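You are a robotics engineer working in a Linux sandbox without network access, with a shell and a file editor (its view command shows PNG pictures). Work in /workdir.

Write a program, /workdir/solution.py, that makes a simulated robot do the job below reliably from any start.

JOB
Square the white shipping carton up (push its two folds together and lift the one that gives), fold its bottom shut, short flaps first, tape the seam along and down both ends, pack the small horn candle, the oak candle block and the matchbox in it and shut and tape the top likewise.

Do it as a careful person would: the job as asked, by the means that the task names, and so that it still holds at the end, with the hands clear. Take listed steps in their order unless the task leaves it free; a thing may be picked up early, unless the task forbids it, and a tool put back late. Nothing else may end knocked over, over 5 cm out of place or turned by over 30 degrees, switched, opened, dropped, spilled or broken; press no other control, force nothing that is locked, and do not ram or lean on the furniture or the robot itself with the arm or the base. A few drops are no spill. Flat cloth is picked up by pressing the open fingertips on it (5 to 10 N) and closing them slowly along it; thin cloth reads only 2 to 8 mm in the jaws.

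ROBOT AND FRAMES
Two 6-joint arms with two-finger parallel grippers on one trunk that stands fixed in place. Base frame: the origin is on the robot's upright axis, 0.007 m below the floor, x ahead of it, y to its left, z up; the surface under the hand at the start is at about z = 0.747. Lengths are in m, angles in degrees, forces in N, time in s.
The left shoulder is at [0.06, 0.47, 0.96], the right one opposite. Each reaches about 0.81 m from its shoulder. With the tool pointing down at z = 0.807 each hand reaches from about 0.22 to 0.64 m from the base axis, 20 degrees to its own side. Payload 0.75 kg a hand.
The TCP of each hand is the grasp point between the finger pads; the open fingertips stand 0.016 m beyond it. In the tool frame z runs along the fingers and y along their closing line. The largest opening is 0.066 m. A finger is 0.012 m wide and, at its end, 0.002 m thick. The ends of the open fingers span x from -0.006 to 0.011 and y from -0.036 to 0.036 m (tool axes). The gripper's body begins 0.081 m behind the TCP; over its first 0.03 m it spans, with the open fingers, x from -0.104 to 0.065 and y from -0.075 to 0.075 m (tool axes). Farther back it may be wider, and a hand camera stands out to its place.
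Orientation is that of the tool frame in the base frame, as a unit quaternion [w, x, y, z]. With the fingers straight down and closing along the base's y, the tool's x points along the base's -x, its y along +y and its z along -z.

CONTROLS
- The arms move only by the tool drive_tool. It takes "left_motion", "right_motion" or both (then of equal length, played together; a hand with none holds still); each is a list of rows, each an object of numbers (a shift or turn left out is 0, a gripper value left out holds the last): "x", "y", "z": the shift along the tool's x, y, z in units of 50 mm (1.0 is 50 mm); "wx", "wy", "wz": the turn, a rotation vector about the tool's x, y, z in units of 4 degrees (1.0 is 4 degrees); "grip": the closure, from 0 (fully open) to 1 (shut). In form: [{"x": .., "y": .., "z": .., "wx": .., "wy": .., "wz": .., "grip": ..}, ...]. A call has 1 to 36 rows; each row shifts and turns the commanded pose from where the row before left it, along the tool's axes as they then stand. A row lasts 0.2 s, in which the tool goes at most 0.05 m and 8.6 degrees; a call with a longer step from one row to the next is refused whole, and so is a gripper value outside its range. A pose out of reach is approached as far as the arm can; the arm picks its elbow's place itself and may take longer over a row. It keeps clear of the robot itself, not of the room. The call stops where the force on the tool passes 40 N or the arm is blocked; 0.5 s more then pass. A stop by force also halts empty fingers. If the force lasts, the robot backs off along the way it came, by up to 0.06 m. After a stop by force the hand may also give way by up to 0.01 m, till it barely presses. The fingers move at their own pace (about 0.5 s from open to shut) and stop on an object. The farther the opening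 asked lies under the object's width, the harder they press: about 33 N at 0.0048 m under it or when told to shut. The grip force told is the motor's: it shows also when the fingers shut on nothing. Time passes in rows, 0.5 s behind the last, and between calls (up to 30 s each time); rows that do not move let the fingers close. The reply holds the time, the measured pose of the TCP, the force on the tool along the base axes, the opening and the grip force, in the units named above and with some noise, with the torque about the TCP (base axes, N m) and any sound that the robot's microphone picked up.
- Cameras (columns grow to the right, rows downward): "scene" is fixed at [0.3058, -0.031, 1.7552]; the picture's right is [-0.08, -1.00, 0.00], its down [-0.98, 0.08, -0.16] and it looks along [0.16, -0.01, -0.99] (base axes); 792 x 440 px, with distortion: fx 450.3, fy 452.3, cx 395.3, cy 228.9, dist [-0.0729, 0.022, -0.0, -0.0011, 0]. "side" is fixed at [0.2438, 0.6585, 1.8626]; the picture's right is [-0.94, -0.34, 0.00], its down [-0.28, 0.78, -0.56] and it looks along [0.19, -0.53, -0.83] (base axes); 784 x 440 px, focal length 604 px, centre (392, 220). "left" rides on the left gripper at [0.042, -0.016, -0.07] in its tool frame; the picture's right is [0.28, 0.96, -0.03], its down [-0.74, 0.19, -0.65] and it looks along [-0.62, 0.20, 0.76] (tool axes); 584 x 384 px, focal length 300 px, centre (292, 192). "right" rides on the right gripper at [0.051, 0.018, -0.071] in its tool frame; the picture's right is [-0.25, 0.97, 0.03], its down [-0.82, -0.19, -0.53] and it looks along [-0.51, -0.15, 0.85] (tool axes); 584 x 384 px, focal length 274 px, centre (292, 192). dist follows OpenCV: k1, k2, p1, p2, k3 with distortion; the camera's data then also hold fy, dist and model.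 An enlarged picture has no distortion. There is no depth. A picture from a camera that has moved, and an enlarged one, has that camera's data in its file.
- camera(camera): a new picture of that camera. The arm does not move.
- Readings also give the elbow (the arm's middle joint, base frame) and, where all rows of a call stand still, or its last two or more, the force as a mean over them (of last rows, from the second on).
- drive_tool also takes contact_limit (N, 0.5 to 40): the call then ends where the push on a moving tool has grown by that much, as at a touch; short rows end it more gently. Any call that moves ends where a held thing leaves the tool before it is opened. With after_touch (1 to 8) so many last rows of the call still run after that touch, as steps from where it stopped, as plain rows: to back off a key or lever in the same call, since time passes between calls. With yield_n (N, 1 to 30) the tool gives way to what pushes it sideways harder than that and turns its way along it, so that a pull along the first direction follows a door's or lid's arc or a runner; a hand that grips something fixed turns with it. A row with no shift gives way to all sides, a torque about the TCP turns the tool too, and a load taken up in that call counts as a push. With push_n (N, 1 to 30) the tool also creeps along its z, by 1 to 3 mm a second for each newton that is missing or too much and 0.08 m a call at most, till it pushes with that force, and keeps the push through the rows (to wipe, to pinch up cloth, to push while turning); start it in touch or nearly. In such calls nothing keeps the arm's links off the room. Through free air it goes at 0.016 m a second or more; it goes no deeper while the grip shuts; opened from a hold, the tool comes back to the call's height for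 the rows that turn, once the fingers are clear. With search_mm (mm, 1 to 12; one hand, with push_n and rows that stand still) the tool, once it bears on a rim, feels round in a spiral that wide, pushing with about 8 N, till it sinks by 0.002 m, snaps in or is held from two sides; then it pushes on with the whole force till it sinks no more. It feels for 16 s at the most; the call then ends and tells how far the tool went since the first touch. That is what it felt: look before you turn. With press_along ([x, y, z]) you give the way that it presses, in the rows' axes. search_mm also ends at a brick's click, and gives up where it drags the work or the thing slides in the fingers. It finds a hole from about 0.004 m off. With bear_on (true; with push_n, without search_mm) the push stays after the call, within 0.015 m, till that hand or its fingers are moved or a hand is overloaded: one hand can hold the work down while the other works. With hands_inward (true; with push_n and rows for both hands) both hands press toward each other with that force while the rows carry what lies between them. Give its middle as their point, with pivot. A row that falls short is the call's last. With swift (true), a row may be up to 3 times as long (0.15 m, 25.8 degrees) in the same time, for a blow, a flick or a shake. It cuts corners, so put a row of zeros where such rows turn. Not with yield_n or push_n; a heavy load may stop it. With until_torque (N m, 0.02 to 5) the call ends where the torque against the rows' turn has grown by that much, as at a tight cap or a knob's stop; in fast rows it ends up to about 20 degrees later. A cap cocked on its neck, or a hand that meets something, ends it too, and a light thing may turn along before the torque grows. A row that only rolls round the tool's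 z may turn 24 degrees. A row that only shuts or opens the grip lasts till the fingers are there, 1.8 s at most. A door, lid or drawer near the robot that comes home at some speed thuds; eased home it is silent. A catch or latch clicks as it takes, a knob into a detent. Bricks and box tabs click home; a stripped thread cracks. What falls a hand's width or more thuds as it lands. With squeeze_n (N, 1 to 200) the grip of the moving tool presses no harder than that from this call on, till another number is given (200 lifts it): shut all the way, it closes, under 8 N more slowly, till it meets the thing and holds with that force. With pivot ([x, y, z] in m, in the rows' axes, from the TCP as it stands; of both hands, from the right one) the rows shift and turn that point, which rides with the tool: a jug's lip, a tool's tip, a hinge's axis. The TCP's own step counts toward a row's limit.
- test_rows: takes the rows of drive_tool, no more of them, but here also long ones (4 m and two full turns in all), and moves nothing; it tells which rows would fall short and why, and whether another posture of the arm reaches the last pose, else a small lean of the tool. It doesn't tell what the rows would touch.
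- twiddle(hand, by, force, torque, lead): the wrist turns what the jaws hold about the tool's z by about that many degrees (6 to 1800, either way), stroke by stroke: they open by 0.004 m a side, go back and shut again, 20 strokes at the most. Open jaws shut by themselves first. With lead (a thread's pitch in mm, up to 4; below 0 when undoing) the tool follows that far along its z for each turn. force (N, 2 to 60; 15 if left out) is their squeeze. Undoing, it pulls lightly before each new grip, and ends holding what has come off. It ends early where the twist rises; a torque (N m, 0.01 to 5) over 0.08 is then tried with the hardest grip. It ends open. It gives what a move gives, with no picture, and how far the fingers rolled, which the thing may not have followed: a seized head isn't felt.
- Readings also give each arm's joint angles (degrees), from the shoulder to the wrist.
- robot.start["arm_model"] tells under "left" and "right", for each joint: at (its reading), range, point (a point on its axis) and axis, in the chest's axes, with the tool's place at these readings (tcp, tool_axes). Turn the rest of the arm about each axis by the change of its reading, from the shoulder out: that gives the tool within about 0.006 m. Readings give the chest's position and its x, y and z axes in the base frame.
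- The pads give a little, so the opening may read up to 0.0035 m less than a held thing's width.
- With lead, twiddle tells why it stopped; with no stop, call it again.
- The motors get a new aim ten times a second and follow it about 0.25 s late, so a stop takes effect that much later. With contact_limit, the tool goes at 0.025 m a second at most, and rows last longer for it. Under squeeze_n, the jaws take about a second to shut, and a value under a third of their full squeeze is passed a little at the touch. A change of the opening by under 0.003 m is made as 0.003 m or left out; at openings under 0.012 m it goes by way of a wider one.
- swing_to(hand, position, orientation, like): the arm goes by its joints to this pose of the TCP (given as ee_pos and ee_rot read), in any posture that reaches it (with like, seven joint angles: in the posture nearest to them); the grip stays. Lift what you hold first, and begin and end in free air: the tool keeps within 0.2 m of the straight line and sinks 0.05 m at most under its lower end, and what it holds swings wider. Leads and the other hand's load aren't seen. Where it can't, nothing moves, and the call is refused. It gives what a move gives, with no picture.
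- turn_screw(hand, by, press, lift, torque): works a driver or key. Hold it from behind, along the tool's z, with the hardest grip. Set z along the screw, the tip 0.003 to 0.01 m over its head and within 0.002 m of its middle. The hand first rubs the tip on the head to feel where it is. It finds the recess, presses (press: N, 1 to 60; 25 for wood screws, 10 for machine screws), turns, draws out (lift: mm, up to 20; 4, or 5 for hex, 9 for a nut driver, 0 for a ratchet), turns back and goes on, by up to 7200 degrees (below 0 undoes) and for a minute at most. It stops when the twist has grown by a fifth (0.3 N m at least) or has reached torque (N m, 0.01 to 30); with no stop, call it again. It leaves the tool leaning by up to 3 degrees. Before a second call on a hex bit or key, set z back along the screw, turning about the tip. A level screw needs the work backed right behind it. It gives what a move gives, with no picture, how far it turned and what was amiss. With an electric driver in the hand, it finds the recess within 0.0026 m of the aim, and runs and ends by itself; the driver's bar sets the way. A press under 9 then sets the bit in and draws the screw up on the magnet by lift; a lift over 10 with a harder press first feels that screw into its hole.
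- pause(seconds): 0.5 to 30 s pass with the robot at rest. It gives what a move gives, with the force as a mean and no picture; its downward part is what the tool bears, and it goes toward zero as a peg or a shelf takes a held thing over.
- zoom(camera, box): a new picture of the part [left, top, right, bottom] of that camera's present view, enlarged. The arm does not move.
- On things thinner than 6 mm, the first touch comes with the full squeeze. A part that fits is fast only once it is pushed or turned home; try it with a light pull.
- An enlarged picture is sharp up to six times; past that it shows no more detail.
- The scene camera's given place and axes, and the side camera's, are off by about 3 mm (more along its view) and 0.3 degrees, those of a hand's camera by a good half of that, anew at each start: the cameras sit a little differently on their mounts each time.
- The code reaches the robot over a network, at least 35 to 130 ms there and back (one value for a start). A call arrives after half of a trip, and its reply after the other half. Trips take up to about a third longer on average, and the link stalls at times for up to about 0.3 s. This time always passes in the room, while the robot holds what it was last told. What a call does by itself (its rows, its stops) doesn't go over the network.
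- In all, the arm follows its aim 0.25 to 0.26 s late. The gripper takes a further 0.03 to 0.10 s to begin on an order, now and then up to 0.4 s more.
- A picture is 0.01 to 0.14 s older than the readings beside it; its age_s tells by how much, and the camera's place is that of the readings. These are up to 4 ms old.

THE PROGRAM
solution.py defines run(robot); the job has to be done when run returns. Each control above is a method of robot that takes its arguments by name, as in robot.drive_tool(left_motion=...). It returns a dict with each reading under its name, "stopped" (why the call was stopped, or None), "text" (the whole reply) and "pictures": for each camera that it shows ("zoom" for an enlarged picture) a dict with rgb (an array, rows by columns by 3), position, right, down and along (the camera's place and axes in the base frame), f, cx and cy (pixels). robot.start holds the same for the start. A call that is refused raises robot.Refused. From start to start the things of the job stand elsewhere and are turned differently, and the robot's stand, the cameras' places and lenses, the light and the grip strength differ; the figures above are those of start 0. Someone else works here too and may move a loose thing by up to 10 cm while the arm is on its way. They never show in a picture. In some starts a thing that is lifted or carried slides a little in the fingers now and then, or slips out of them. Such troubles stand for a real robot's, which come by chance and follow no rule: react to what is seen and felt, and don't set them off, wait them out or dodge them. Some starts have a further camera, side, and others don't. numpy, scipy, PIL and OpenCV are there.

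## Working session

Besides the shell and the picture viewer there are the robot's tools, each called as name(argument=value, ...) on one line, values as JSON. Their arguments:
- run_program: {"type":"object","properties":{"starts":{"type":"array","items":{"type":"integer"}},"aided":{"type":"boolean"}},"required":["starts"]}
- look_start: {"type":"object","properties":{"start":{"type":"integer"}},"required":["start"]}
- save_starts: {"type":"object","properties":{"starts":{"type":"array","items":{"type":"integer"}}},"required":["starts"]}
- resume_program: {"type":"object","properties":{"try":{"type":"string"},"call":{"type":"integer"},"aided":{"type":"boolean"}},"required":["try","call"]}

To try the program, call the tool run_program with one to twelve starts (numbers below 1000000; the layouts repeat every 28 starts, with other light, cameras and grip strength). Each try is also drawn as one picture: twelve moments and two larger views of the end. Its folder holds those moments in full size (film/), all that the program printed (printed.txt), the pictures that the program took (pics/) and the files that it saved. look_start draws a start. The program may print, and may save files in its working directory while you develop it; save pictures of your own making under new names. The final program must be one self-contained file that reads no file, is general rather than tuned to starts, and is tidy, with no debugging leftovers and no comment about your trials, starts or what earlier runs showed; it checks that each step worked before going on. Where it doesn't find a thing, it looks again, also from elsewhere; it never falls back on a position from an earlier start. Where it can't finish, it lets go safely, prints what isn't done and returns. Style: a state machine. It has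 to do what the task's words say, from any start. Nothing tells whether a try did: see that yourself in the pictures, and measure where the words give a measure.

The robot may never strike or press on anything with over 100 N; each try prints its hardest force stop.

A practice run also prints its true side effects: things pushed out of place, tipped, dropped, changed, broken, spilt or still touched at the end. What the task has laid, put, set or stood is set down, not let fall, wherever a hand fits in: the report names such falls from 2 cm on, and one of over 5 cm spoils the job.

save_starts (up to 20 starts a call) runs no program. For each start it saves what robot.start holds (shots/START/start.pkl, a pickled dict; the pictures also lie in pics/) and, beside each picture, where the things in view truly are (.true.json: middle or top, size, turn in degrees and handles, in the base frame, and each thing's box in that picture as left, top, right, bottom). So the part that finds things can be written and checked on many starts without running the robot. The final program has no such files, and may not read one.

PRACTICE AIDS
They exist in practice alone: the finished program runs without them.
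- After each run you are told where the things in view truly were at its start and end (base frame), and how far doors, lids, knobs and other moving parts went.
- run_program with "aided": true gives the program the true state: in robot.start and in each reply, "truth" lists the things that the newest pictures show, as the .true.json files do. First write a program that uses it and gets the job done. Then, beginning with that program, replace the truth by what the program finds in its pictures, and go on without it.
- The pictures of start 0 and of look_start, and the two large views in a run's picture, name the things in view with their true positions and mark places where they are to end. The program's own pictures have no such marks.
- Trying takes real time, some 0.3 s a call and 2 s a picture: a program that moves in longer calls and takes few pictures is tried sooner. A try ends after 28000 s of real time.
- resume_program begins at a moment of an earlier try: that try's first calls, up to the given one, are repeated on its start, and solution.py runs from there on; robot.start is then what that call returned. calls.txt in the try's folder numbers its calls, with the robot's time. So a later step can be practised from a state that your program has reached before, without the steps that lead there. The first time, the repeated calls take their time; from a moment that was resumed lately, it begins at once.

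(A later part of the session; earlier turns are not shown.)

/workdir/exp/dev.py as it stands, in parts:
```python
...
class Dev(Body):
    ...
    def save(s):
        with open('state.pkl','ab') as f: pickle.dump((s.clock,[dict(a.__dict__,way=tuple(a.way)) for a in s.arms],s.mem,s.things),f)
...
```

run_program(starts=[329,330,331,332,333,334,335])

```text
start 329: the program ran to its end; ended at 1160 s after 641 calls; force stops 0; side effects: none; picture: runs/079_start329/film.png
truly, at the start (base frame, m): white shipping carton middle [0.42, -0.103, 0.745], turned -71.0 degrees; small horn candle middle [0.335, 0.105, 0.758], turned 115.0 degrees; white shipping carton inside top [0.378, -0.117, 0.822], turned -71.0 degrees; oak candle block middle [0.469, 0.07, 0.761], turned -8.0 degrees; matchbox middle [0.579, 0.126, 0.755], turned -175.0 degrees; white shipping carton back bottom flap middle [0.384, -0.273, 0.754], turned to 0.0 degrees (shut 90.0, open 0.0); white shipping carton front bottom flap middle [0.336, -0.131, 0.745], turned to 0.0 degrees (shut 90.0, open 0.0); white shipping carton left bottom flap middle [0.328, -0.097, 0.751], turned to 0.0 degrees (shut 90.0, open 0.0); white shipping carton back wall middle [0.468, -0.245, 0.754], turned to 178.0 degrees (shut 90.0, open 0.0); white shipping carton left wall middle [0.409, -0.07, 0.751], turned to 2.0 degrees (shut 90.0, open 0.0); folded blue t-shirt middle [0.394, 0.293, 0.774], turned -90.0 degrees; white shipping carton back top flap middle [0.552, -0.217, 0.754], turned to 0.0 degrees (shut 90.0, open 0.0); white shipping carton front top flap middle [0.504, -0.075, 0.745], turned to 0.0 degrees (shut 90.0, open 0.0); white shipping carton left top flap middle [0.489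, -0.042, 0.751], turned to 0.0 degrees (shut 90.0, open 0.0); folded blue t-shirt middle [0.404, 0.297, 0.753], turned -92.0 degrees; red tape gun middle [0.504, -0.489, 0.772], turned -39.0 degrees
truly, at the end (base frame, m): white shipping carton middle [0.451, -0.027, 0.796], turned -40.0 degrees; small horn candle middle [0.368, -0.088, 0.765], turned 44.0 degrees; white shipping carton inside top [0.401, -0.085, 0.751], turned -40.0 degrees; oak candle block middle [0.415, -0.051, 0.767], turned -39.0 degrees; matchbox middle [0.471, -0.094, 0.762], turned 140.0 degrees; folded blue t-shirt middle [0.394, 0.293, 0.774], turned -90.0 degrees; folded blue t-shirt middle [0.404, 0.297, 0.753], turned -92.0 degrees; red tape gun middle [0.505, -0.495, 0.772], turned -45.0 degrees; white shipping carton right top flap middle [0.459, -0.136, 0.842], turned to 90.2 degrees (shut 90.0, open 0.0); white shipping carton back top flap middle [0.381, -0.119, 0.846], turned to 90.3 degrees (shut 90.0, open 0.0); white shipping carton back wall middle [0.356, -0.148, 0.796], turned to 92.6 degrees (shut 90.0, open 0.0); white shipping carton right wall middle [0.489, -0.16, 0.796], turned to 87.4 degrees (shut 90.0, open 0.0); blue t-shirt middle [0.671, 0.278, 0.775], its own corners (two of the hem, then the upper outer ends) [[0.75, 0.281, 0.745], [0.677, 0.274, 0.745], [0.623, 0.378, 0.744], [0.724, 0.2, 0.744]], the middle of its top edge [0.587, 0.302, 0.748], 20% lying open; white shipping carton front top flap middle [0.426, -0.056, 0.846], turned to 90.3 degrees (shut 90.0, open 0.0); white shipping carton back bottom flap middle [0.381, -0.119, 0.745], turned to 90.0 degrees (shut 90.0, open 0.0); white shipping carton left top flap middle [0.348, -0.038, 0.842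], turned to 90.3 degrees (shut 90.0, open 0.0)
truly, parts that move: white shipping carton back bottom flap turns from 90 (shut) to 0 (open) degrees: 0 at the start, -6.3 to 90.3 on the way, 90 at the end; white shipping carton front bottom flap turns from 90 (shut) to 0 (open) degrees: 0 at the start, -0.6 to 90.3 on the way, 90 at the end; white shipping carton left bottom flap turns from 90 (shut) to 0 (open) degrees: 0 at the start, -1.1 to 148.6 on the way, 89.7 at the end; white shipping carton back wall turns from 90 (shut) to 0 (open) degrees: 178 at the start, 45 to 178 on the way, 92.6 at the end; white shipping carton left wall turns from 90 (shut) to 0 (open) degrees: 2 at the start, 2 to 135 on the way, 87.4 at the end; white shipping carton back top flap turns from 90 (shut) to 0 (open) degrees: 0 at the start, -39.2 to 90.3 on the way, 90.3 at the end; white shipping carton front top flap turns from 90 (shut) to 0 (open) degrees: 0 at the start, -39.1 to 90.3 on the way, 90.3 at the end; white shipping carton left top flap turns from 90 (shut) to 0 (open) degrees: 0 at the start, -42.6 to 148.7 on the way, 90.3 at the end
The carton is packed, shut and taped.

start 330: the program ran to its end; ended at 1107 s after 641 calls; force stops 0; side effects: none; picture: runs/079_start330/film.png
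truly, at the start (base frame, m): white shipping carton middle [0.486, 0.02, 0.747], turned -120.0 degrees; small horn candle middle [0.35, 0.227, 0.759], turned 104.0 degrees; white shipping carton inside top [0.447, 0.042, 0.823], turned -120.0 degrees; oak candle block middle [0.514, 0.277, 0.763], turned -171.0 degrees; matchbox middle [0.651, 0.234, 0.756], turned 69.0 degrees; white shipping carton back bottom flap middle [0.335, -0.066, 0.756], turned to 0.0 degrees (shut 90.0, open 0.0); white shipping carton right bottom flap middle [0.321, -0.099, 0.749], turned to -0.0 degrees (shut 90.0, open 0.0); white shipping carton back wall middle [0.412, -0.11, 0.756], turned to 178.0 degrees (shut 90.0, open 0.0); folded blue t-shirt middle [0.407, 0.411, 0.776], turned -88.0 degrees; white shipping carton back top flap middle [0.489, -0.154, 0.756], turned to 0.0 degrees (shut 90.0, open 0.0); white shipping carton front bottom flap middle [0.409, 0.064, 0.747], turned to 0.0 degrees (shut 90.0, open 0.0); folded blue t-shirt middle [0.417, 0.415, 0.755], turned -90.0 degrees; white shipping carton left bottom flap middle [0.43, 0.093, 0.753], turned to 0.0 degrees (shut 90.0, open 0.0); white shipping carton left wall middle [0.504, 0.051, 0.753], turned to 2.0 degrees (shut 90.0, open 0.0); white shipping carton front top flap middle [0.564, -0.024, 0.747], turned to 0.0 degrees (shut 90.0, open 0.0); white shipping carton left top flap middle [0.577, 0.009, 0.753], turned to 0.0 degrees (shut 90.0, open 0.0)
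truly, at the end (base frame, m): white shipping carton middle [0.451, -0.027, 0.797], turned -40.0 degrees; small horn candle middle [0.367, -0.085, 0.764], turned 49.0 degrees; white shipping carton inside top [0.402, -0.085, 0.753], turned -40.0 degrees; oak candle block middle [0.416, -0.052, 0.768], turned 51.0 degrees; matchbox middle [0.473, -0.093, 0.763], turned -40.0 degrees; folded blue t-shirt middle [0.407, 0.411, 0.776], turned -88.0 degrees; red tape gun middle [0.428, -0.364, 0.774], turned 22.0 degrees; folded blue t-shirt middle [0.417, 0.415, 0.755], turned -90.0 degrees; white shipping carton right top flap middle [0.459, -0.136, 0.844], turned to 90.1 degrees (shut 90.0, open 0.0); white shipping carton back top flap middle [0.381, -0.119, 0.848], turned to 90.3 degrees (shut 90.0, open 0.0); white shipping carton right wall middle [0.489, -0.16, 0.797], turned to 87.4 degrees (shut 90.0, open 0.0); white shipping carton back wall middle [0.357, -0.148, 0.797], turned to 92.6 degrees (shut 90.0, open 0.0); blue t-shirt middle [0.684, 0.406, 0.777], its own corners (two of the hem, then the upper outer ends) [[0.763, 0.412, 0.746], [0.691, 0.402, 0.746], [0.633, 0.504, 0.746], [0.74, 0.33, 0.746]], the middle of its top edge [0.6, 0.427, 0.75], 20% lying open; white shipping carton front top flap middle [0.427, -0.056, 0.848], turned to 90.3 degrees (shut 90.0, open 0.0); white shipping carton back bottom flap middle [0.381, -0.119, 0.747], turned to 90.0 degrees (shut 90.0, open 0.0); white shipping carton left top flap middle [0.349, -0.038, 0.844], turned to 90.4 degrees (shut 90.0, open 0.0)
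truly, parts that move: white shipping carton back bottom flap turns from 90 (shut) to 0 (open) degrees: 0 at the start, -7 to 90.3 on the way, 90 at the end; white shipping carton right bottom flap turns from 90 (shut) to 0 (open) degrees: -0 at the start, -0 to 146.6 on the way, 89.7 at the end; white shipping carton back wall turns from 90 (shut) to 0 (open) degrees: 178 at the start, 45 to 178 on the way, 92.6 at the end; white shipping carton back top flap turns from 90 (shut) to 0 (open) degrees: 0 at the start, -37.2 to 90.3 on the way, 90.3 at the end; white shipping carton front bottom flap turns from 90 (shut) to 0 (open) degrees: 0 at the start, -0.9 to 90.3 on the way, 90 at the end; white shipping carton left bottom flap turns from 90 (shut) to 0 (open) degrees: 0 at the start, -0.2 to 147.9 on the way, 89.7 at the end; white shipping carton left wall turns from 90 (shut) to 0 (open) degrees: 2 at the start, 2 to 135 on the way, 87.4 at the end; white shipping carton front top flap turns from 90 (shut) to 0 (open) degrees: 0 at the start, -45.8 to 90.3 on the way, 90.3 at the end
The carton is packed, shut and taped.

start 331: the program ran to its end; ended at 1213 s after 672 calls; force stops 0; side effects: none; picture: runs/079_start331/film.png
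truly, at the start (base frame, m): white shipping carton middle [0.47, -0.087, 0.751], turned -69.0 degrees; small horn candle middle [0.418, 0.156, 0.764], turned 107.0 degrees; white shipping carton inside top [0.428, -0.103, 0.827], turned -69.0 degrees; oak candle block middle [0.552, 0.164, 0.768], turned -91.0 degrees; matchbox middle [0.684, 0.154, 0.76], turned 35.0 degrees; white shipping carton left bottom flap middle [0.378, -0.084, 0.757], turned to 0.0 degrees (shut 90.0, open 0.0); white shipping carton left wall middle [0.457, -0.054, 0.757], turned to 2.0 degrees (shut 90.0, open 0.0); white shipping carton front bottom flap middle [0.387, -0.119, 0.751], turned to 0.0 degrees (shut 90.0, open 0.0); folded blue t-shirt middle [0.486, 0.347, 0.78], turned -90.0 degrees; folded blue t-shirt middle [0.496, 0.35, 0.759], turned -93.0 degrees; white shipping carton left top flap middle [0.537, -0.024, 0.757], turned to 0.0 degrees (shut 90.0, open 0.0); white shipping carton back bottom flap middle [0.44, -0.259, 0.76], turned to 0.0 degrees (shut 90.0, open 0.0); white shipping carton front top flap middle [0.553, -0.056, 0.751], turned to 0.0 degrees (shut 90.0, open 0.0); white shipping carton back wall middle [0.523, -0.228, 0.76], turned to 178.0 degrees (shut 90.0, open 0.0)
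truly, at the end (base frame, m): white shipping carton middle [0.451, -0.028, 0.801], turned -41.0 degrees; small horn candle middle [0.363, -0.093, 0.776], turned 53.0 degrees; white shipping carton inside top [0.401, -0.086, 0.757], turned -41.0 degrees; oak candle block middle [0.414, -0.054, 0.773], turned -128.0 degrees; matchbox middle [0.477, -0.099, 0.767], turned -40.0 degrees; folded blue t-shirt middle [0.486, 0.347, 0.78], turned -90.0 degrees; folded blue t-shirt middle [0.496, 0.35, 0.759], turned -93.0 degrees; red tape gun middle [0.535, -0.456, 0.778], turned -16.0 degrees; white shipping carton right top flap middle [0.458, -0.137, 0.848], turned to 90.2 degrees (shut 90.0, open 0.0); white shipping carton back top flap middle [0.38, -0.119, 0.852], turned to 90.3 degrees (shut 90.0, open 0.0); white shipping carton right wall middle [0.488, -0.161, 0.801], turned to 87.4 degrees (shut 90.0, open 0.0); white shipping carton back wall middle [0.355, -0.148, 0.801], turned to 92.6 degrees (shut 90.0, open 0.0); white shipping carton front top flap middle [0.426, -0.057, 0.852], turned to 90.3 degrees (shut 90.0, open 0.0); white shipping carton back bottom flap middle [0.38, -0.119, 0.751], turned to 90.0 degrees (shut 90.0, open 0.0); white shipping carton left top flap middle [0.348, -0.039, 0.848], turned to 90.0 degrees (shut 90.0, open 0.0); white shipping carton front bottom flap middle [0.426, -0.057, 0.751], turned to 90.0 degrees (shut 90.0, open 0.0)
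truly, parts that move: white shipping carton left bottom flap turns from 90 (shut) to 0 (open) degrees: 0 at the start, -6.6 to 148.8 on the way, 89.7 at the end; white shipping carton left wall turns from 90 (shut) to 0 (open) degrees: 2 at the start, 2 to 135 on the way, 87.4 at the end; white shipping carton front bottom flap turns from 90 (shut) to 0 (open) degrees: 0 at the start, -5.2 to 90.3 on the way, 90 at the end; white shipping carton left top flap turns from 90 (shut) to 0 (open) degrees: 0 at the start, -42.8 to 145.5 on the way, 90 at the end; white shipping carton back bottom flap turns from 90 (shut) to 0 (open) degrees: 0 at the start, -6.9 to 90.3 on the way, 90 at the end; white shipping carton front top flap turns from 90 (shut) to 0 (open) degrees: 0 at the start, -39.1 to 90.3 on the way, 90.3 at the end; white shipping carton back wall turns from 90 (shut) to 0 (open) degrees: 178 at the start, 45 to 178 on the way, 92.6 at the end; white shipping carton back top flap turns from 90 (shut) to 0 (open) degrees: 0 at the start, -40.7 to 90.3 on the way, 90.3 at the end
The carton is packed, shut and taped.

start 332: the program ran to its end; ended at 1206 s after 685 calls; force stops 0; side effects: none; picture: runs/079_start332/film.png
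truly, at the start (base frame, m): white shipping carton middle [0.414, -0.097, 0.75], turned -93.0 degrees; small horn candle middle [0.376, 0.108, 0.763], turned 106.0 degrees; white shipping carton inside top [0.37, -0.095, 0.827], turned -93.0 degrees; oak candle block middle [0.568, 0.101, 0.766], turned -91.0 degrees; matchbox middle [0.583, 0.007, 0.76], turned -83.0 degrees; white shipping carton front bottom flap middle [0.326, -0.093, 0.75], turned to 0.0 degrees (shut 90.0, open 0.0); white shipping carton left bottom flap middle [0.331, -0.058, 0.757], turned to 0.0 degrees (shut 90.0, open 0.0); white shipping carton back bottom flap middle [0.319, -0.243, 0.759], turned to 0.0 degrees (shut 90.0, open 0.0); white shipping carton left wall middle [0.416, -0.062, 0.757], turned to 2.0 degrees (shut 90.0, open 0.0); white shipping carton back wall middle [0.408, -0.247, 0.759], turned to 178.0 degrees (shut 90.0, open 0.0); folded blue t-shirt middle [0.425, 0.295, 0.78], turned -86.0 degrees; white shipping carton left top flap middle [0.501, -0.066, 0.757], turned to 0.0 degrees (shut 90.0, open 0.0); white shipping carton front top flap middle [0.503, -0.101, 0.75], turned to 0.0 degrees (shut 90.0, open 0.0); white shipping carton back top flap middle [0.497, -0.251, 0.759], turned to 0.0 degrees (shut 90.0, open 0.0); folded blue t-shirt middle [0.435, 0.299, 0.759], turned -89.0 degrees
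truly, at the end (base frame, m): white shipping carton middle [0.454, -0.029, 0.801], turned -40.0 degrees; small horn candle middle [0.369, -0.089, 0.768], turned 47.0 degrees; white shipping carton inside top [0.404, -0.087, 0.756], turned -40.0 degrees; oak candle block middle [0.418, -0.052, 0.772], turned -128.0 degrees; matchbox middle [0.473, -0.099, 0.767], turned -40.0 degrees; folded blue t-shirt middle [0.425, 0.295, 0.78], turned -86.0 degrees; folded blue t-shirt middle [0.435, 0.299, 0.759], turned -89.0 degrees; red tape gun middle [0.575, -0.506, 0.778], turned 42.0 degrees; white shipping carton right top flap middle [0.462, -0.138, 0.848], turned to 90.3 degrees (shut 90.0, open 0.0); white shipping carton back top flap middle [0.384, -0.121, 0.851], turned to 90.3 degrees (shut 90.0, open 0.0); white shipping carton back wall middle [0.359, -0.15, 0.801], turned to 92.6 degrees (shut 90.0, open 0.0); white shipping carton right wall middle [0.492, -0.162, 0.801], turned to 87.4 degrees (shut 90.0, open 0.0); white shipping carton front top flap middle [0.429, -0.058, 0.851], turned to 90.3 degrees (shut 90.0, open 0.0); white shipping carton back bottom flap middle [0.384, -0.121, 0.75], turned to 90.0 degrees (shut 90.0, open 0.0); blue t-shirt middle [0.703, 0.296, 0.78], its own corners (two of the hem, then the upper outer ends) [[0.782, 0.304, 0.75], [0.71, 0.293, 0.75], [0.65, 0.393, 0.75], [0.76, 0.222, 0.75]], the middle of its top edge [0.618, 0.315, 0.754], 20% lying open; white shipping carton left top flap middle [0.351, -0.041, 0.847], turned to 90.4 degrees (shut 90.0, open 0.0)
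truly, parts that move: white shipping carton front bottom flap turns from 90 (shut) to 0 (open) degrees: 0 at the start, -2.2 to 90.3 on the way, 90 at the end; white shipping carton left bottom flap turns from 90 (shut) to 0 (open) degrees: 0 at the start, -2.5 to 148.7 on the way, 89.7 at the end; white shipping carton back bottom flap turns from 90 (shut) to 0 (open) degrees: 0 at the start, -6.7 to 90.3 on the way, 90 at the end; white shipping carton left wall turns from 90 (shut) to 0 (open) degrees: 2 at the start, 2 to 135 on the way, 87.4 at the end; white shipping carton back wall turns from 90 (shut) to 0 (open) degrees: 178 at the start, 45 to 178 on the way, 92.6 at the end; white shipping carton left top flap turns from 90 (shut) to 0 (open) degrees: 0 at the start, -43 to 148.8 on the way, 90.4 at the end; white shipping carton front top flap turns from 90 (shut) to 0 (open) degrees: 0 at the start, -39.3 to 90.3 on the way, 90.3 at the end; white shipping carton back top flap turns from 90 (shut) to 0 (open) degrees: 0 at the start, -40.3 to 90.3 on the way, 90.3 at the end
The carton is packed, shut and taped.

start 333: the program ran to its end; ended at 1164 s after 653 calls; force stops 0; side effects: none; picture: runs/079_start333/film.png
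truly, at the start (base frame, m): white shipping carton middle [0.455, -0.055, 0.741], turned -80.0 degrees; small horn candle middle [0.368, 0.165, 0.752], turned 113.0 degrees; white shipping carton inside top [0.411, -0.063, 0.818], turned -80.0 degrees; oak candle block middle [0.626, 0.224, 0.758], turned 49.0 degrees; matchbox middle [0.522, 0.116, 0.751], turned 35.0 degrees; folded blue t-shirt middle [0.424, 0.389, 0.771], turned -86.0 degrees; white shipping carton left bottom flap middle [0.365, -0.035, 0.748], turned to 0.0 degrees (shut 90.0, open 0.0); white shipping carton front bottom flap middle [0.368, -0.071, 0.741], turned to 0.0 degrees (shut 90.0, open 0.0); folded blue t-shirt middle [0.434, 0.394, 0.749], turned -88.0 degrees; white shipping carton back bottom flap middle [0.395, -0.218, 0.75], turned to 0.0 degrees (shut 90.0, open 0.0); white shipping carton left wall middle [0.449, -0.02, 0.748], turned to 2.0 degrees (shut 90.0, open 0.0); white shipping carton back wall middle [0.482, -0.202, 0.75], turned to 178.0 degrees (shut 90.0, open 0.0); white shipping carton left top flap middle [0.533, -0.005, 0.748], turned to 0.0 degrees (shut 90.0, open 0.0); white shipping carton front top flap middle [0.543, -0.039, 0.741], turned to 0.0 degrees (shut 90.0, open 0.0); white shipping carton back top flap middle [0.57, -0.186, 0.75], turned to 0.0 degrees (shut 90.0, open 0.0)
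truly, at the end (base frame, m): white shipping carton middle [0.454, -0.03, 0.792], turned -41.0 degrees; small horn candle middle [0.372, -0.089, 0.758], turned 53.0 degrees; white shipping carton inside top [0.404, -0.088, 0.747], turned -41.0 degrees; oak candle block middle [0.416, -0.06, 0.763], turned 53.0 degrees; matchbox middle [0.474, -0.098, 0.758], turned -40.0 degrees; folded blue t-shirt middle [0.424, 0.389, 0.771], turned -86.0 degrees; folded blue t-shirt middle [0.434, 0.394, 0.749], turned -88.0 degrees; red tape gun middle [0.501, -0.398, 0.768], turned 16.0 degrees; white shipping carton right top flap middle [0.461, -0.14, 0.838], turned to 90.3 degrees (shut 90.0, open 0.0); white shipping carton back top flap middle [0.384, -0.122, 0.842], turned to 90.3 degrees (shut 90.0, open 0.0); white shipping carton back wall middle [0.359, -0.151, 0.792], turned to 92.6 degrees (shut 90.0, open 0.0); white shipping carton right wall middle [0.491, -0.163, 0.792], turned to 87.4 degrees (shut 90.0, open 0.0); blue t-shirt middle [0.701, 0.394, 0.771], its own corners (two of the hem, then the upper outer ends) [[0.78, 0.403, 0.741], [0.708, 0.391, 0.741], [0.647, 0.49, 0.741], [0.76, 0.32, 0.741]], the middle of its top edge [0.616, 0.412, 0.744], 20% lying open; white shipping carton front top flap middle [0.429, -0.059, 0.842], turned to 90.3 degrees (shut 90.0, open 0.0); white shipping carton back bottom flap middle [0.384, -0.122, 0.741], turned to 90.0 degrees (shut 90.0, open 0.0); white shipping carton left top flap middle [0.351, -0.041, 0.839], turned to 90.1 degrees (shut 90.0, open 0.0)
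truly, parts that move: white shipping carton left bottom flap turns from 90 (shut) to 0 (open) degrees: 0 at the start, -1 to 148.8 on the way, 89.7 at the end; white shipping carton front bottom flap turns from 90 (shut) to 0 (open) degrees: 0 at the start, -1.2 to 90.3 on the way, 90 at the end; white shipping carton back bottom flap turns from 90 (shut) to 0 (open) degrees: 0 at the start, -7 to 90.3 on the way, 90 at the end; white shipping carton left wall turns from 90 (shut) to 0 (open) degrees: 2 at the start, 2 to 135 on the way, 87.4 at the end; white shipping carton back wall turns from 90 (shut) to 0 (open) degrees: 178 at the start, 45 to 178 on the way, 92.6 at the end; white shipping carton left top flap turns from 90 (shut) to 0 (open) degrees: 0 at the start, -43 to 148.6 on the way, 90.1 at the end; white shipping carton front top flap turns from 90 (shut) to 0 (open) degrees: 0 at the start, -39.3 to 90.3 on the way, 90.3 at the end; white shipping carton back top flap turns from 90 (shut) to 0 (open) degrees: 0 at the start, -39.2 to 90.3 on the way, 90.3 at the end
The carton is packed, shut and taped.

start 334: the program ran to its end; ended at 1215 s after 664 calls; force stops 0; side effects: none; picture: runs/079_start334/film.png
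truly, at the start (base frame, m): white shipping carton middle [0.403, -0.142, 0.735], turned -89.0 degrees; small horn candle middle [0.382, 0.113, 0.747], turned 100.0 degrees; white shipping carton inside top [0.358, -0.143, 0.811], turned -89.0 degrees; oak candle block middle [0.593, 0.138, 0.75], turned 23.0 degrees; matchbox middle [0.498, 0.051, 0.744], turned 152.0 degrees; folded blue t-shirt middle [0.377, 0.294, 0.764], turned -87.0 degrees; white shipping carton back bottom flap middle [0.317, -0.293, 0.744], turned to 0.0 degrees (shut 90.0, open 0.0); white shipping carton back wall middle [0.406, -0.292, 0.744], turned to 178.0 degrees (shut 90.0, open 0.0); white shipping carton left bottom flap middle [0.318, -0.108, 0.741], turned to 0.0 degrees (shut 90.0, open 0.0); folded blue t-shirt middle [0.387, 0.298, 0.743], turned -90.0 degrees; white shipping carton front bottom flap middle [0.314, -0.143, 0.735], turned to 0.0 degrees (shut 90.0, open 0.0); white shipping carton left wall middle [0.402, -0.107, 0.741], turned to 2.0 degrees (shut 90.0, open 0.0); white shipping carton back top flap middle [0.495, -0.29, 0.744], turned to 0.0 degrees (shut 90.0, open 0.0); white shipping carton left top flap middle [0.487, -0.105, 0.741], turned to 0.0 degrees (shut 90.0, open 0.0); white shipping carton front top flap middle [0.492, -0.14, 0.735], turned to 0.0 degrees (shut 90.0, open 0.0); red tape gun middle [0.472, -0.463, 0.762], turned -6.0 degrees
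truly, at the end (base frame, m): white shipping carton middle [0.453, -0.027, 0.785], turned -40.0 degrees; small horn candle middle [0.372, -0.083, 0.752], turned 47.0 degrees; white shipping carton inside top [0.403, -0.086, 0.741], turned -40.0 degrees; oak candle block middle [0.413, -0.05, 0.755], turned -41.0 degrees; matchbox middle [0.473, -0.094, 0.751], turned 141.0 degrees; folded blue t-shirt middle [0.377, 0.294, 0.764], turned -87.0 degrees; red tape gun middle [0.472, -0.47, 0.762], turned -15.0 degrees; folded blue t-shirt middle [0.387, 0.298, 0.743], turned -90.0 degrees; white shipping carton right top flap middle [0.461, -0.137, 0.832], turned to 90.4 degrees (shut 90.0, open 0.0); white shipping carton back top flap middle [0.383, -0.119, 0.836], turned to 90.3 degrees (shut 90.0, open 0.0); white shipping carton back wall middle [0.358, -0.149, 0.785], turned to 92.6 degrees (shut 90.0, open 0.0); white shipping carton right wall middle [0.491, -0.16, 0.785], turned to 87.4 degrees (shut 90.0, open 0.0); blue t-shirt middle [0.654, 0.291, 0.765], its own corners (two of the hem, then the upper outer ends) [[0.733, 0.297, 0.734], [0.661, 0.287, 0.734], [0.602, 0.388, 0.734], [0.71, 0.215, 0.734]], the middle of its top edge [0.57, 0.311, 0.738], 20% lying open; white shipping carton front top flap middle [0.428, -0.056, 0.836], turned to 90.3 degrees (shut 90.0, open 0.0); white shipping carton back bottom flap middle [0.383, -0.119, 0.735], turned to 90.0 degrees (shut 90.0, open 0.0); white shipping carton left top flap middle [0.35, -0.039, 0.832], turned to 90.4 degrees (shut 90.0, open 0.0)
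truly, parts that move: white shipping carton back bottom flap turns from 90 (shut) to 0 (open) degrees: 0 at the start, -7.4 to 90.3 on the way, 90 at the end; white shipping carton back wall turns from 90 (shut) to 0 (open) degrees: 178 at the start, 45 to 178 on the way, 92.6 at the end; white shipping carton left bottom flap turns from 90 (shut) to 0 (open) degrees: 0 at the start, -1.2 to 148.3 on the way, 89.7 at the end; white shipping carton front bottom flap turns from 90 (shut) to 0 (open) degrees: 0 at the start, -1.1 to 90.3 on the way, 90 at the end; white shipping carton left wall turns from 90 (shut) to 0 (open) degrees: 2 at the start, 2 to 135 on the way, 87.4 at the end; white shipping carton back top flap turns from 90 (shut) to 0 (open) degrees: 0 at the start, -41.8 to 90.3 on the way, 90.3 at the end; white shipping carton left top flap turns from 90 (shut) to 0 (open) degrees: 0 at the start, -44 to 147.7 on the way, 90.4 at the end; white shipping carton front top flap turns from 90 (shut) to 0 (open) degrees: 0 at the start, -41.8 to 90.4 on the way, 90.3 at the end
The carton is packed, shut and taped.

start 335: the program ran to its end; ended at 846 s after 540 calls; force stops 0; side effects: none; picture: runs/079_start335/film.png
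truly, at the start (base frame, m): white shipping carton middle [0.51, -0.206, 0.747], turned -104.0 degrees; small horn candle middle [0.335, -0.006, 0.759], turned 93.0 degrees; white shipping carton inside top [0.467, -0.196, 0.824], turned -104.0 degrees; oak candle block middle [0.512, -0.02, 0.764], turned 62.0 degrees; matchbox middle [0.618, -0.061, 0.756], turned 133.0 degrees; folded blue t-shirt middle [0.408, 0.186, 0.776], turned -96.0 degrees; folded blue t-shirt middle [0.419, 0.189, 0.755], turned -98.0 degrees; white shipping carton back wall middle [0.475, -0.352, 0.756], turned to 178.0 degrees (shut 90.0, open 0.0); white shipping carton back bottom flap middle [0.388, -0.331, 0.756], turned to 0.0 degrees (shut 90.0, open 0.0); white shipping carton back top flap middle [0.561, -0.373, 0.756], turned to 0.0 degrees (shut 90.0, open 0.0); white shipping carton front bottom flap middle [0.424, -0.185, 0.747], turned to -0.0 degrees (shut 90.0, open 0.0); white shipping carton left wall middle [0.518, -0.172, 0.753], turned to 2.0 degrees (shut 90.0, open 0.0); white shipping carton left bottom flap middle [0.436, -0.152, 0.753], turned to 0.0 degrees (shut 90.0, open 0.0); white shipping carton front top flap middle [0.596, -0.227, 0.747], turned to -0.0 degrees (shut 90.0, open 0.0); white shipping carton left top flap middle [0.601, -0.192, 0.753], turned to 0.0 degrees (shut 90.0, open 0.0); red tape gun middle [0.366, -0.597, 0.774], turned 32.0 degrees
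truly, at the end (base frame, m): white shipping carton middle [0.306, -0.191, 0.871], turned -42.0 degrees; small horn candle middle [0.454, 0.578, 0.759], turned 87.0 degrees; white shipping carton inside top [0.357, -0.134, 0.916], turned -42.0 degrees; oak candle block middle [0.431, 0.453, 0.764], turned 0.0 degrees; matchbox middle [0.55, 0.466, 0.756], turned -90.0 degrees; white shipping carton right bottom flap middle [0.416, -0.185, 0.918], turned to 90.0 degrees (shut 90.0, open 0.0); white shipping carton right wall middle [0.443, -0.211, 0.871], turned to 87.5 degrees (shut 90.0, open 0.0); white shipping carton front bottom flap middle [0.332, -0.163, 0.922], turned to 90.2 degrees (shut 90.0, open 0.0); white shipping carton right top flap middle [0.443, -0.211, 0.786], turned to 0.1 degrees (shut 90.0, open 0.0); red tape gun middle [0.372, -0.593, 0.774], turned 31.0 degrees; white shipping carton back bottom flap middle [0.388, -0.11, 0.922], turned to 90.3 degrees (shut 90.0, open 0.0); folded blue t-shirt middle [0.426, 0.194, 0.755], turned -101.0 degrees; white shipping carton front top flap middle [0.309, -0.187, 0.783], turned to 7.4 degrees (shut 90.0, open 0.0); white shipping carton left bottom flap middle [0.304, -0.088, 0.918], turned to 90.0 degrees (shut 90.0, open 0.0); folded blue t-shirt middle [0.447, 0.155, 0.776], turned -108.0 degrees; white shipping carton back wall middle [0.414, -0.081, 0.871], turned to 92.5 degrees (shut 90.0, open 0.0)
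truly, parts that move: white shipping carton back wall turns from 90 (shut) to 0 (open) degrees: 178 at the start, 45 to 178 on the way, 92.5 at the end; white shipping carton back bottom flap turns from 90 (shut) to 0 (open) degrees: 0 at the start, -7.5 to 90.3 on the way, 90.3 at the end; white shipping carton back top flap turns from 90 (shut) to 0 (open) degrees: 0 at the start, -20.1 to 1.3 on the way, -7.5 at the end; white shipping carton front bottom flap turns from 90 (shut) to 0 (open) degrees: -0 at the start, -0 to 90.3 on the way, 90.2 at the end; white shipping carton left wall turns from 90 (shut) to 0 (open) degrees: 2 at the start, 2 to 135 on the way, 87.5 at the end; white shipping carton left bottom flap turns from 90 (shut) to 0 (open) degrees: 0 at the start, -0.5 to 148.7 on the way, 90 at the end; white shipping carton front top flap turns from 90 (shut) to 0 (open) degrees: -0 at the start, -0 to 19.6 on the way, 7.4 at the end; white shipping carton left top flap turns from 90 (shut) to 0 (open) degrees: 0 at the start, -0.5 to 2 on the way, 1 at the end
turn_over: the flap is not in the jaws
turn_over: the flap is not in the jaws
turn_over: the flap is not in the jaws
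turn_over: the flap is not in the jaws
Not done: packing the horn candle, packing the candle block, packing the matchbox, shutting and taping the top
```

View /workdir/runs/079_start335/film.png

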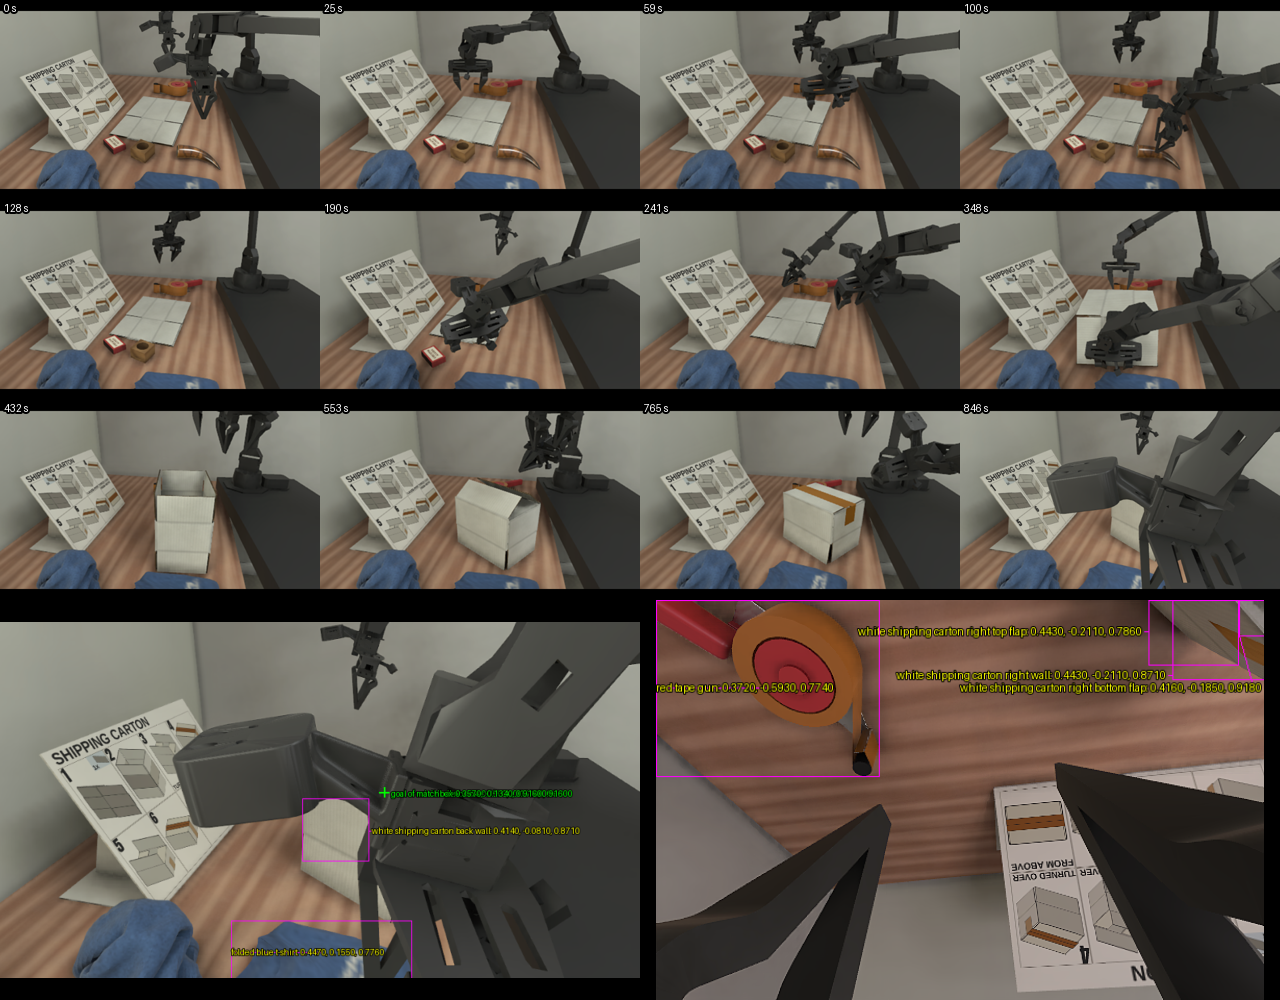

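```bash
cd /workdir && ls runs/079_start335; wc -l runs/079_start335/calls.txt; sed -n '395,470p' runs/079_start335/calls.txt | cut -c1-130; ls runs/079_start335/pics | tail -70 | tr '\n' ' '; cat tools/joints.py | head -30; ls runs | grep -E "start(27|55|83|111|139|167|195|223|251)$"
```

```text
calls.txt
film
film.png
pics
printed.txt
solution.py
539 runs/079_start335/calls.txt
395 637.0 s drive_tool
396 644.0 s drive_tool
397 647.7 s drive_tool
398 648.6 s drive_tool
399 649.4 s drive_tool
400 653.7 s drive_tool
401 657.3 s drive_tool
402 659.5 s drive_tool
403 666.0 s drive_tool
404 667.1 s swing_to
405 674.3 s drive_tool
406 676.6 s drive_tool
407 677.6 s drive_tool
408 679.2 s drive_tool
409 682.5 s drive_tool
410 687.0 s drive_tool
411 688.0 s pause
412 688.2 s camera
413 688.3 s camera
414 688.3 s zoom
415 688.4 s zoom
416 691.5 s drive_tool
417 692.6 s pause
418 692.6 s camera
419 696.6 s drive_tool
420 697.7 s swing_to
421 702.1 s drive_tool
422 704.7 s drive_tool
423 705.7 s pause
424 705.8 s camera
425 705.8 s camera
426 705.9 s zoom
427 706.0 s zoom
428 707.6 s drive_tool
429 708.4 s drive_tool
430 709.1 s drive_tool
431 712.9 s drive_tool
432 714.1 s drive_tool
433 714.9 s swing_to
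434 715.7 s swing_to
435 717.3 s drive_tool
436 719.0 s drive_tool
437 721.0 s drive_tool
438 722.8 s drive_tool
439 724.6 s drive_tool
440 727.0 s drive_tool
441 728.2 s swing_to
442 730.8 s drive_tool
443 731.8 s pause
444 731.9 s camera
445 731.9 s camera
446 732.0 s zoom
447 732.0 s zoom
448 736.4 s drive_tool
449 737.5 s swing_to
450 740.8 s drive_tool
451 743.0 s drive_tool
452 744.0 s pause
453 744.1 s camera
454 744.1 s camera
455 744.2 s zoom
456 744.2 s zoom
457 745.9 s drive_tool
458 746.7 s drive_tool
459 747.5 s drive_tool
460 751.3 s drive_tool
461 752.8 s drive_tool
462 753.6 s swing_to
463 754.4 s swing_to
464 755.6 s drive_tool
465 757.4 s drive_tool
466 758.9 s drive_tool
467 760.7 s drive_tool
468 762.5 s drive_tool
469 765.2 s drive_tool
470 766.4 s swing_to
460_zoom.json 460_zoom.png 461_zoom.json 461_zoom.png 464_right.json 464_right.png 470_right.json 470_right.png 471_left.json 471_left.png 472_zoom.json 472_zoom.png 473_zoom.json 473_zoom.png 491_right.json 491_right.png 492_left.json 492_left.png 493_zoom.json 493_zoom.png 494_zoom.json 494_zoom.png 500_right.json 500_right.png 501_left.json 501_left.png 502_zoom.json 502_zoom.png 503_zoom.json 503_zoom.png 521_right.json 521_right.png 522_left.json 522_left.png 523_zoom.json 523_zoom.png 524_zoom.json 524_zoom.png 530_right.json 530_right.png 531_left.json 531_left.png 532_zoom.json 532_zoom.png 533_zoom.json 533_zoom.png 550_right.json 550_right.png 551_left.json 551_left.png 552_zoom.json 552_zoom.png 553_zoom.json 553_zoom.png 560_right.json 560_right.png 561_left.json 561_left.png 562_zoom.json 562_zoom.png 563_zoom.json 563_zoom.png 579_right.json 579_right.png 580_left.json 580_left.png 581_zoom.json 581_zoom.png 582_zoom.json 582_zoom.png exec(open('/workdir/tools/env.py').read())
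run=sys.argv[1]; job=loadall(glob.glob(f'/workdir/runs/{run}/state_*')[0])[0][0]; L=loadall(f'/workdir/runs/{run}/rec.pkl'); I=lambda v:','.join(str(int(round(x))) for x in v)
for i in range(int(sys.argv[2]),int(sys.argv[3])):
    l=L[i]
    if l[0] in('camera','zoom','pause'): continue
    for a in job.arms: a.take(l[2])
    print(i,l[0][:5],round(l[2]['clock'],1),*[f"{a.name[0]} p{I(a.point()*1e3)} q{I(np.degrees(a.read))} F{I(a.force)} w{a.width*1e3:.1f}" for a in job.arms],l[2]['text'].partition('heard:')[2].split('\n')[0])
053_start139
062_start195
071_start223
```

```bash
cd /workdir && ls runs/079_start335/pics | grep png | awk -F_ '$1>430 && $1<475' | tr '\n' ' '; python3 - <<'E'
from PIL import Image,ImageDraw
import glob
ids=[470,471,472,473,491,492,493,494,500,501,502,503,530,531,532,533]
W=Image.new('RGB',(4*440,4*270))
for k,i in enumerate(ids):
    f=glob.glob(f'runs/079_start335/pics/{i}_*.png')[0]; im=Image.open(f).convert('RGB').resize((440,270)); ImageDraw.Draw(im).text((4,4),f.split('/')[-1],fill='yellow'); W.paste(im,(k%4*440,k//4*270))
W.save('v/a.jpg',quality=88)
E
cat exp/dev2.py | cut -c1-260; cat exp/j1.py | cut -c1-260
```

```text
457_left.png 459_right.png 460_zoom.png 461_zoom.png 464_right.png 470_right.png 471_left.png 472_zoom.png 473_zoom.png 
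import pickle, json, builtins, glob, copy, time, os, io, traceback
from scipy.optimize import least_squares
np.set_printoptions(precision=4, suppress=True, linewidth=220)
def log(*a):
    with open('log.txt','a') as f: builtins.print(*a,file=f)
class _P(pickle.Pickler):
    def persistent_id(s,o):
        if isinstance(o,type) and globals().get(o.__name__) is o: return o.__name__
        if isinstance(o,Rec): return 'ROBOT'
class _U(pickle.Unpickler):
    def persistent_load(s,n): return globals().get(n)
def dump(o,name):
    with open(name,'ab') as f: _P(f).dump(o)
def loadall(name):
    o=[]
    with open(name,'rb') as f:
        while 1:
            try: o.append(_U(f).load())
            except EOFError: return o
def unpack(r):
    return dict(r,pictures={n:dict(p,rgb=cv2.imdecode(p['rgb'],1)) for n,p in r['pictures'].items()})
class Rec:
    """records every call; keeps the newest truth"""
    def __init__(s,robot):
        s.robot=robot; s.start=robot.start; s.Refused=robot.Refused; s.truth={}; s.clock=0; s.n=0; s.note('start',{},robot.start)
    def note(s,name,kw,r):
        s.clock=r.get('clock',s.clock)
        for t in r.get('truth') or []: s.truth[t['name'].replace('white shipping carton','').strip() or 'c']=dict(t,at=s.n)
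        if name in('drive_tool','swing_to'): s.moved=s.n
        if r.get('stopped') and 'contact_limit' not in kw: log('STOPPED',s.n,s.clock,r['stopped'][:130])
        ex=[l for l in r['text'].split('\n') if l.strip() and not l.startswith(('left_','right_','chest','clock','stop','taken')) and 'joints allow' not in l and 'cx and cy' not in l]
        if ex and name!='start': log('  !',s.n,' | '.join(ex)[:200])
        if not isinstance(s.robot,Replay):
            dump((name,{k:v for k,v in kw.items() if 'motion' not in k},dict(r,pictures={n:dict(p,rgb=cv2.imencode('.png',np.asarray(p['rgb']),[16,1])[1]) for n,p in (r.get('pictures') or {}).items()})),'rec.pkl')
    def __getattr__(s,name):
        if name=='moved': return 0
        if name.startswith('__'): raise AttributeError(name)
        def call(**kw):
            try: r=getattr(s.robot,name)(**kw)
            except s.Refused as e: log('  REFUSED',name,str(e)[:260],np.round(kw.get('like',[])).tolist()); raise
            s.n+=1; s.note(name,kw,r); return r
        return call
class Replay:
    replay=True
    class Refused(Exception): pass
    def __init__(s,folder,at=1): s.L=loadall(folder+'/rec.pkl'); s.start=unpack(s.L[0][2]); s.i=at
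    def __getattr__(s,name):
        def call(**kw):
            n,_,r=s.L[s.i]; assert n==name,(s.i,n,name); s.i+=1; return unpack(r)
        return call
WN=['front','right','back','left']
def truecarton(rec,guess):
    T={n:t for n,t in rec.truth.items() if t['at']>rec.moved}
    names=['c','right wall','back wall','left wall']+[f'{w} {e} flap' for e in('bottom','top') for w in WN]
    if sum(n in T for n in names)<3: return None
    folds=guess.folds.copy(); th=guess.corner
    for i,n in enumerate(names):
        if n in T and i>3: folds.flat[i-4]=T[n]['now']
        elif n in T and i: th=180-T[n]['now'] if i==2 else T[n]['now']
    mk=lambda x: Carton(guess.centre+x[:3],exp_rot(x[3:])@guess.R,th,folds)
    def res(x):
        C=mk(x); B=C.boxes; return np.concatenate([B[i].centre-T[n]['centre'] for i,n in enumerate(names) if n in T]+[C.flap((i-4)%4,(i-4)//4).hinge-T[n]['pivot'] for i,n in enumerate(names) if n in T and i>3]+[x[3:]*1e-4])
    return mk(least_squares(res,np.zeros(6)).x)
def cs(C): return f"{(C.centre*1e3).round().astype(int)} y{bearing(C.R[:,0]):.0f} th{C.corner:.0f} {C.folds.round().astype(int).ravel()}"

def _gs(s): return dict(s.__dict__,rgb=cv2.imencode('.png',s.rgb,[16,1])[1],free=cv2.imencode('.png',s.free.astype(np.uint8))[1])
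def _ss(s,d):
    s.__dict__.update(d); s.rgb=cv2.imdecode(s.rgb,1); s.free=cv2.imdecode(s.free,0).astype(np.float32)
View.__getstate__=_gs; View.__setstate__=_ss
TN={Horn:'small horn candle',Block:'oak candle block',Matchbox:'matchbox',Gun:'red tape gun'}
def truething(kind,t):
    G=vec(*t['centre']); y=t['yaw']
    if kind is Horn: k=t['size'][2]/.125; return Horn(G+(heading(y)*-.019+heading(y-90)*.020-Z*.014)*k,turn(Z,y-90),k)
    if kind is Gun: return Gun(G-heading(y)*.042+heading(y-90)*.017-Z*.029,turn(Z,y))
    return kind(G-Z*t['size'][2]/2,turn(Z,y),t['size'][1]*1e3/kind.breadth)
def tdiff(a,t,off=ZERO): return f"{((a.centre-t.centre-off)@t.R*1e3).round(1)} y{wrap(bearing(a.R[:,0])-bearing(t.R[:,0]),a.symmetry):.1f} k{a.size/t.size:.3f}"
View.screens=[]

AID=set(open('/workdir/exp/aid.txt').read().split())
def mm(v): return (np.asarray(v)*1e3).round().astype(int)
def cdiff(C,T): return f"d{mm(C.centre-T.centre)} r{np.degrees(log_rot(C.R@T.R.T)).round().astype(int)} c{C.corner-T.corner:.0f} f{(C.folds-T.folds)[T.upper].round().astype(int)}"
class Dev(Job):
    off=ZERO; state=''
    def say(s,*a): log(f'{s.robot.n} t{s.robot.clock:.0f}',*a)
    def true(s,guess):
        T=truecarton(s.robot,guess); return T and T.moved(np.eye(3),ZERO,s.off)
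    def look_round(s):
        super().look_round(); T=s.true(s.carton)
        if T is None and 'c' in s.robot.truth: m=s.robot.moved; s.robot.moved=-1; T=s.true(s.carton); s.robot.moved=m
        if T: s.off=s.carton.centre-T.centre
        s.say('flat',cs(s.carton),'off',mm(s.off),'table',round(s.table,4),list(s.stands))
    def recognise(s,views,guesses):
        f=super().recognise(views,guesses); T=s.true(f.shape); dump((s.state,'see',views,guesses,T,f.shape,s.table),'sights.pkl')
        if f.support<.47 or T and (norm(T.centre-f.shape.centre)>.01 or np.abs(T.folds-f.shape.folds)[T.upper].max()>15): s.say('  POOR',s.state,round(f.support,2),T and cdiff(f.shape,T))
        s.say(' see',cs(T or f.shape),f'{f.support:.2f}/{f.count}',cdiff(f.shape,T) if T else '')
        return f._replace(shape=T) if T and 'carton' in AID else f
    all=None
    def hand_views(s,*a):
        s.hv=super().hand_views(*a)
        if s.all is not None: s.all+=s.hv
        return list(s.hv)
    def room_views(s,*a): s.rv=super().room_views(*a); return list(s.rv)
    def glance(s,*arms):
        g=s.carton
        if 'carton' in AID: s.hand_views(*arms); s.room_views(g.centre)
        else: super().glance(*arms)
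        T=s.true(s.carton); dump((s.state,'glance',s.hv+s.rv,[g],T,s.carton,s.table),'sights.pkl')
        if T and 'carton' in AID: s.carton=T
        if np.abs(g.corners()-s.carton.corners()).max()>.004: s.say(' glance moved',cdiff(s.carton,g),cdiff(s.carton,T) if T else '')
    def thing_note(s,tag,kind):
        t=s.robot.truth.get(TN[kind]); a=s.things[kind]
        if t and norm(a.centre-truething(kind,t).centre-s.off)<.006 and tag!='refind': return
        s.say(' ',tag,kind.__name__,mm(a.centre),round(bearing(a.R[:,0])),tdiff(a,truething(kind,t),s.off) if t else '')
    def see_thing(s,kind,arm):
        g=s.things[kind]; ok=super().see_thing(kind,arm); dump((kind,s.hv+s.rv,g,s.things[kind],s.robot.truth.get(TN[kind]),s.off),'things.pkl')
        if s.robot.truth: s.thing_note('close',kind)
        if not ok: s.say('  unseen',kind.__name__)
        return ok
    def see_tape(s,d):
        s.all=[]; ok=super().see_tape(d); dump((s.sighting+s.all,s.carton),'tapes.pkl'); s.all=None; s.say(' TAPED' if ok else ' NOT TAPED'); return ok
    def find(s,kind,near=None):
        super().find(kind,near)
        if s.robot.truth or near is not None: s.thing_note('find' if near is None else 'refind',kind)
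    def choose(s,build,options,but=None):
        r=super().choose(build,options,but)
        import sys
        if sys._getframe(1).f_code.co_name=='approach' and r[0]<0: s.say('  tight',round(r[0]),[getattr(o,'name',o) for o in r[1]])
        return r
    def play(s,*a,**k):
        super().play(*a,**k)
        if 'probe' in AID and s.state=='tape' and s.left.busy and s.robot.truth:
            s.robot.camera(camera='scene'); t=s.robot.truth.get(TN[Gun]); T=s.true(s.carton); P=getattr(s,'probed',None) or s.carton; s.probed=T or P
            if T and norm(level(T.centre-P.centre))>.002 or s.right.width>.0226: s.say('  probe w',s.right.width,t and s.gunerr(t),T and cdiff(T,s.carton))
        else: s.probed=None
        if 'film_'+s.state in AID:
            s.room_views(vec(.4,-.04,.85),.25); T=s.true(s.carton); s.say('  film',T and cs(T),T and T.R[:,2].round(2),[(mm(a.point()).tolist(),a.width) for a in s.arms])
    def feel(s,runs):
        f=super().feel(runs); o=[round(1e3*float((f[a][0].p-runs[a][0].p)@unit(runs[a][0].force)),1) for a in runs]
        if max(map(abs,o))>3.5: s.say('  felt',o)
        return f
    def see_gun(s,*a):
        g=s.right.grip; super().see_gun(*a); p,R=s.right.pose()
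        t=s.robot.truth.get(TN[Gun]); dump((s.hv+s.rv,g,s.right.grip,(p,R),t,s.off,s.carton),'guns.pkl'); n=s.right.grip
        s.say(' gun seen',mm((n.centre-g.centre)@g.R),'roller',mm((n.at(Gun.roller)-g.at(Gun.roller))@g.R),t and s.gunerr(t))
    def gunerr(s,t):
        G=s.right.grip.carried(*s.right.pose())
        return [((vec(*p)+s.off-G.centre)@G.R*1e3-l).round().astype(int).tolist() for p,l in((t['centre'],(42,17,29)),(t['handles'][0],(-53,0,29)))]
    def swing(s,arm,q):
        ok=super().swing(arm,q)
        if not ok: s.say('  swing refused')
        return ok
def run(robot):
    rec=Rec(robot); name='take_stock'
    if robot.start.get('clock',0)>0:
        job,name=next((j,n) for f in sorted(glob.glob('/workdir/runs/*_start'+os.getcwd().split('start')[-1]+'/state_*.pkl'),key=lambda f:(abs(float(f.split('_')[-1][:-4])-robot.start['clock']))) for j,n in loadall(f)); job.robot=rec
        job.wait(.5)
        for a in job.arms: job.anchor(a)
        for k,v in dict(homes={},strays=set(),option=None,failures=Counter(),lost={},cleared=False).items(): job.__dict__.setdefault(k,v)
        for x in AID:
            if x.startswith('x_'):
                try: exec(open(f'/workdir/exp/{x[2:]}.py').read(),dict(globals(),job=job,rec=rec))
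                except Exception: log(traceback.format_exc()[-700:])
                return
    else: job=Dev(rec)
    state=getattr(job,name); fails=0
    while state:
        job.attempts[job.attempt(state)]+=1
        if job.attempts[job.attempt(state)]>ATTEMPTS.get(state.__name__,4): state=job.give_up
        name=job.state=state.__name__
        if 'stop_'+name in AID: break
        job.say(name)
        if name!='take_stock':
            keep=job.survey; job.survey=[v for v in keep[:4]]; dump((job,name),f'state_{rec.n}_{name}_{rec.clock}.pkl'); job.survey=keep
        try: state=state()
        except Trouble as e:
            job.say('TROUBLE',str(e)[:150],[f.name for f in traceback.extract_tb(e.__traceback__)][2:]); fails+=1
            if fails>7 or 'once' in AID: break
            state=job.recover
        except Exception: log(traceback.format_exc()[-700:]); break
    job.say('END')
```

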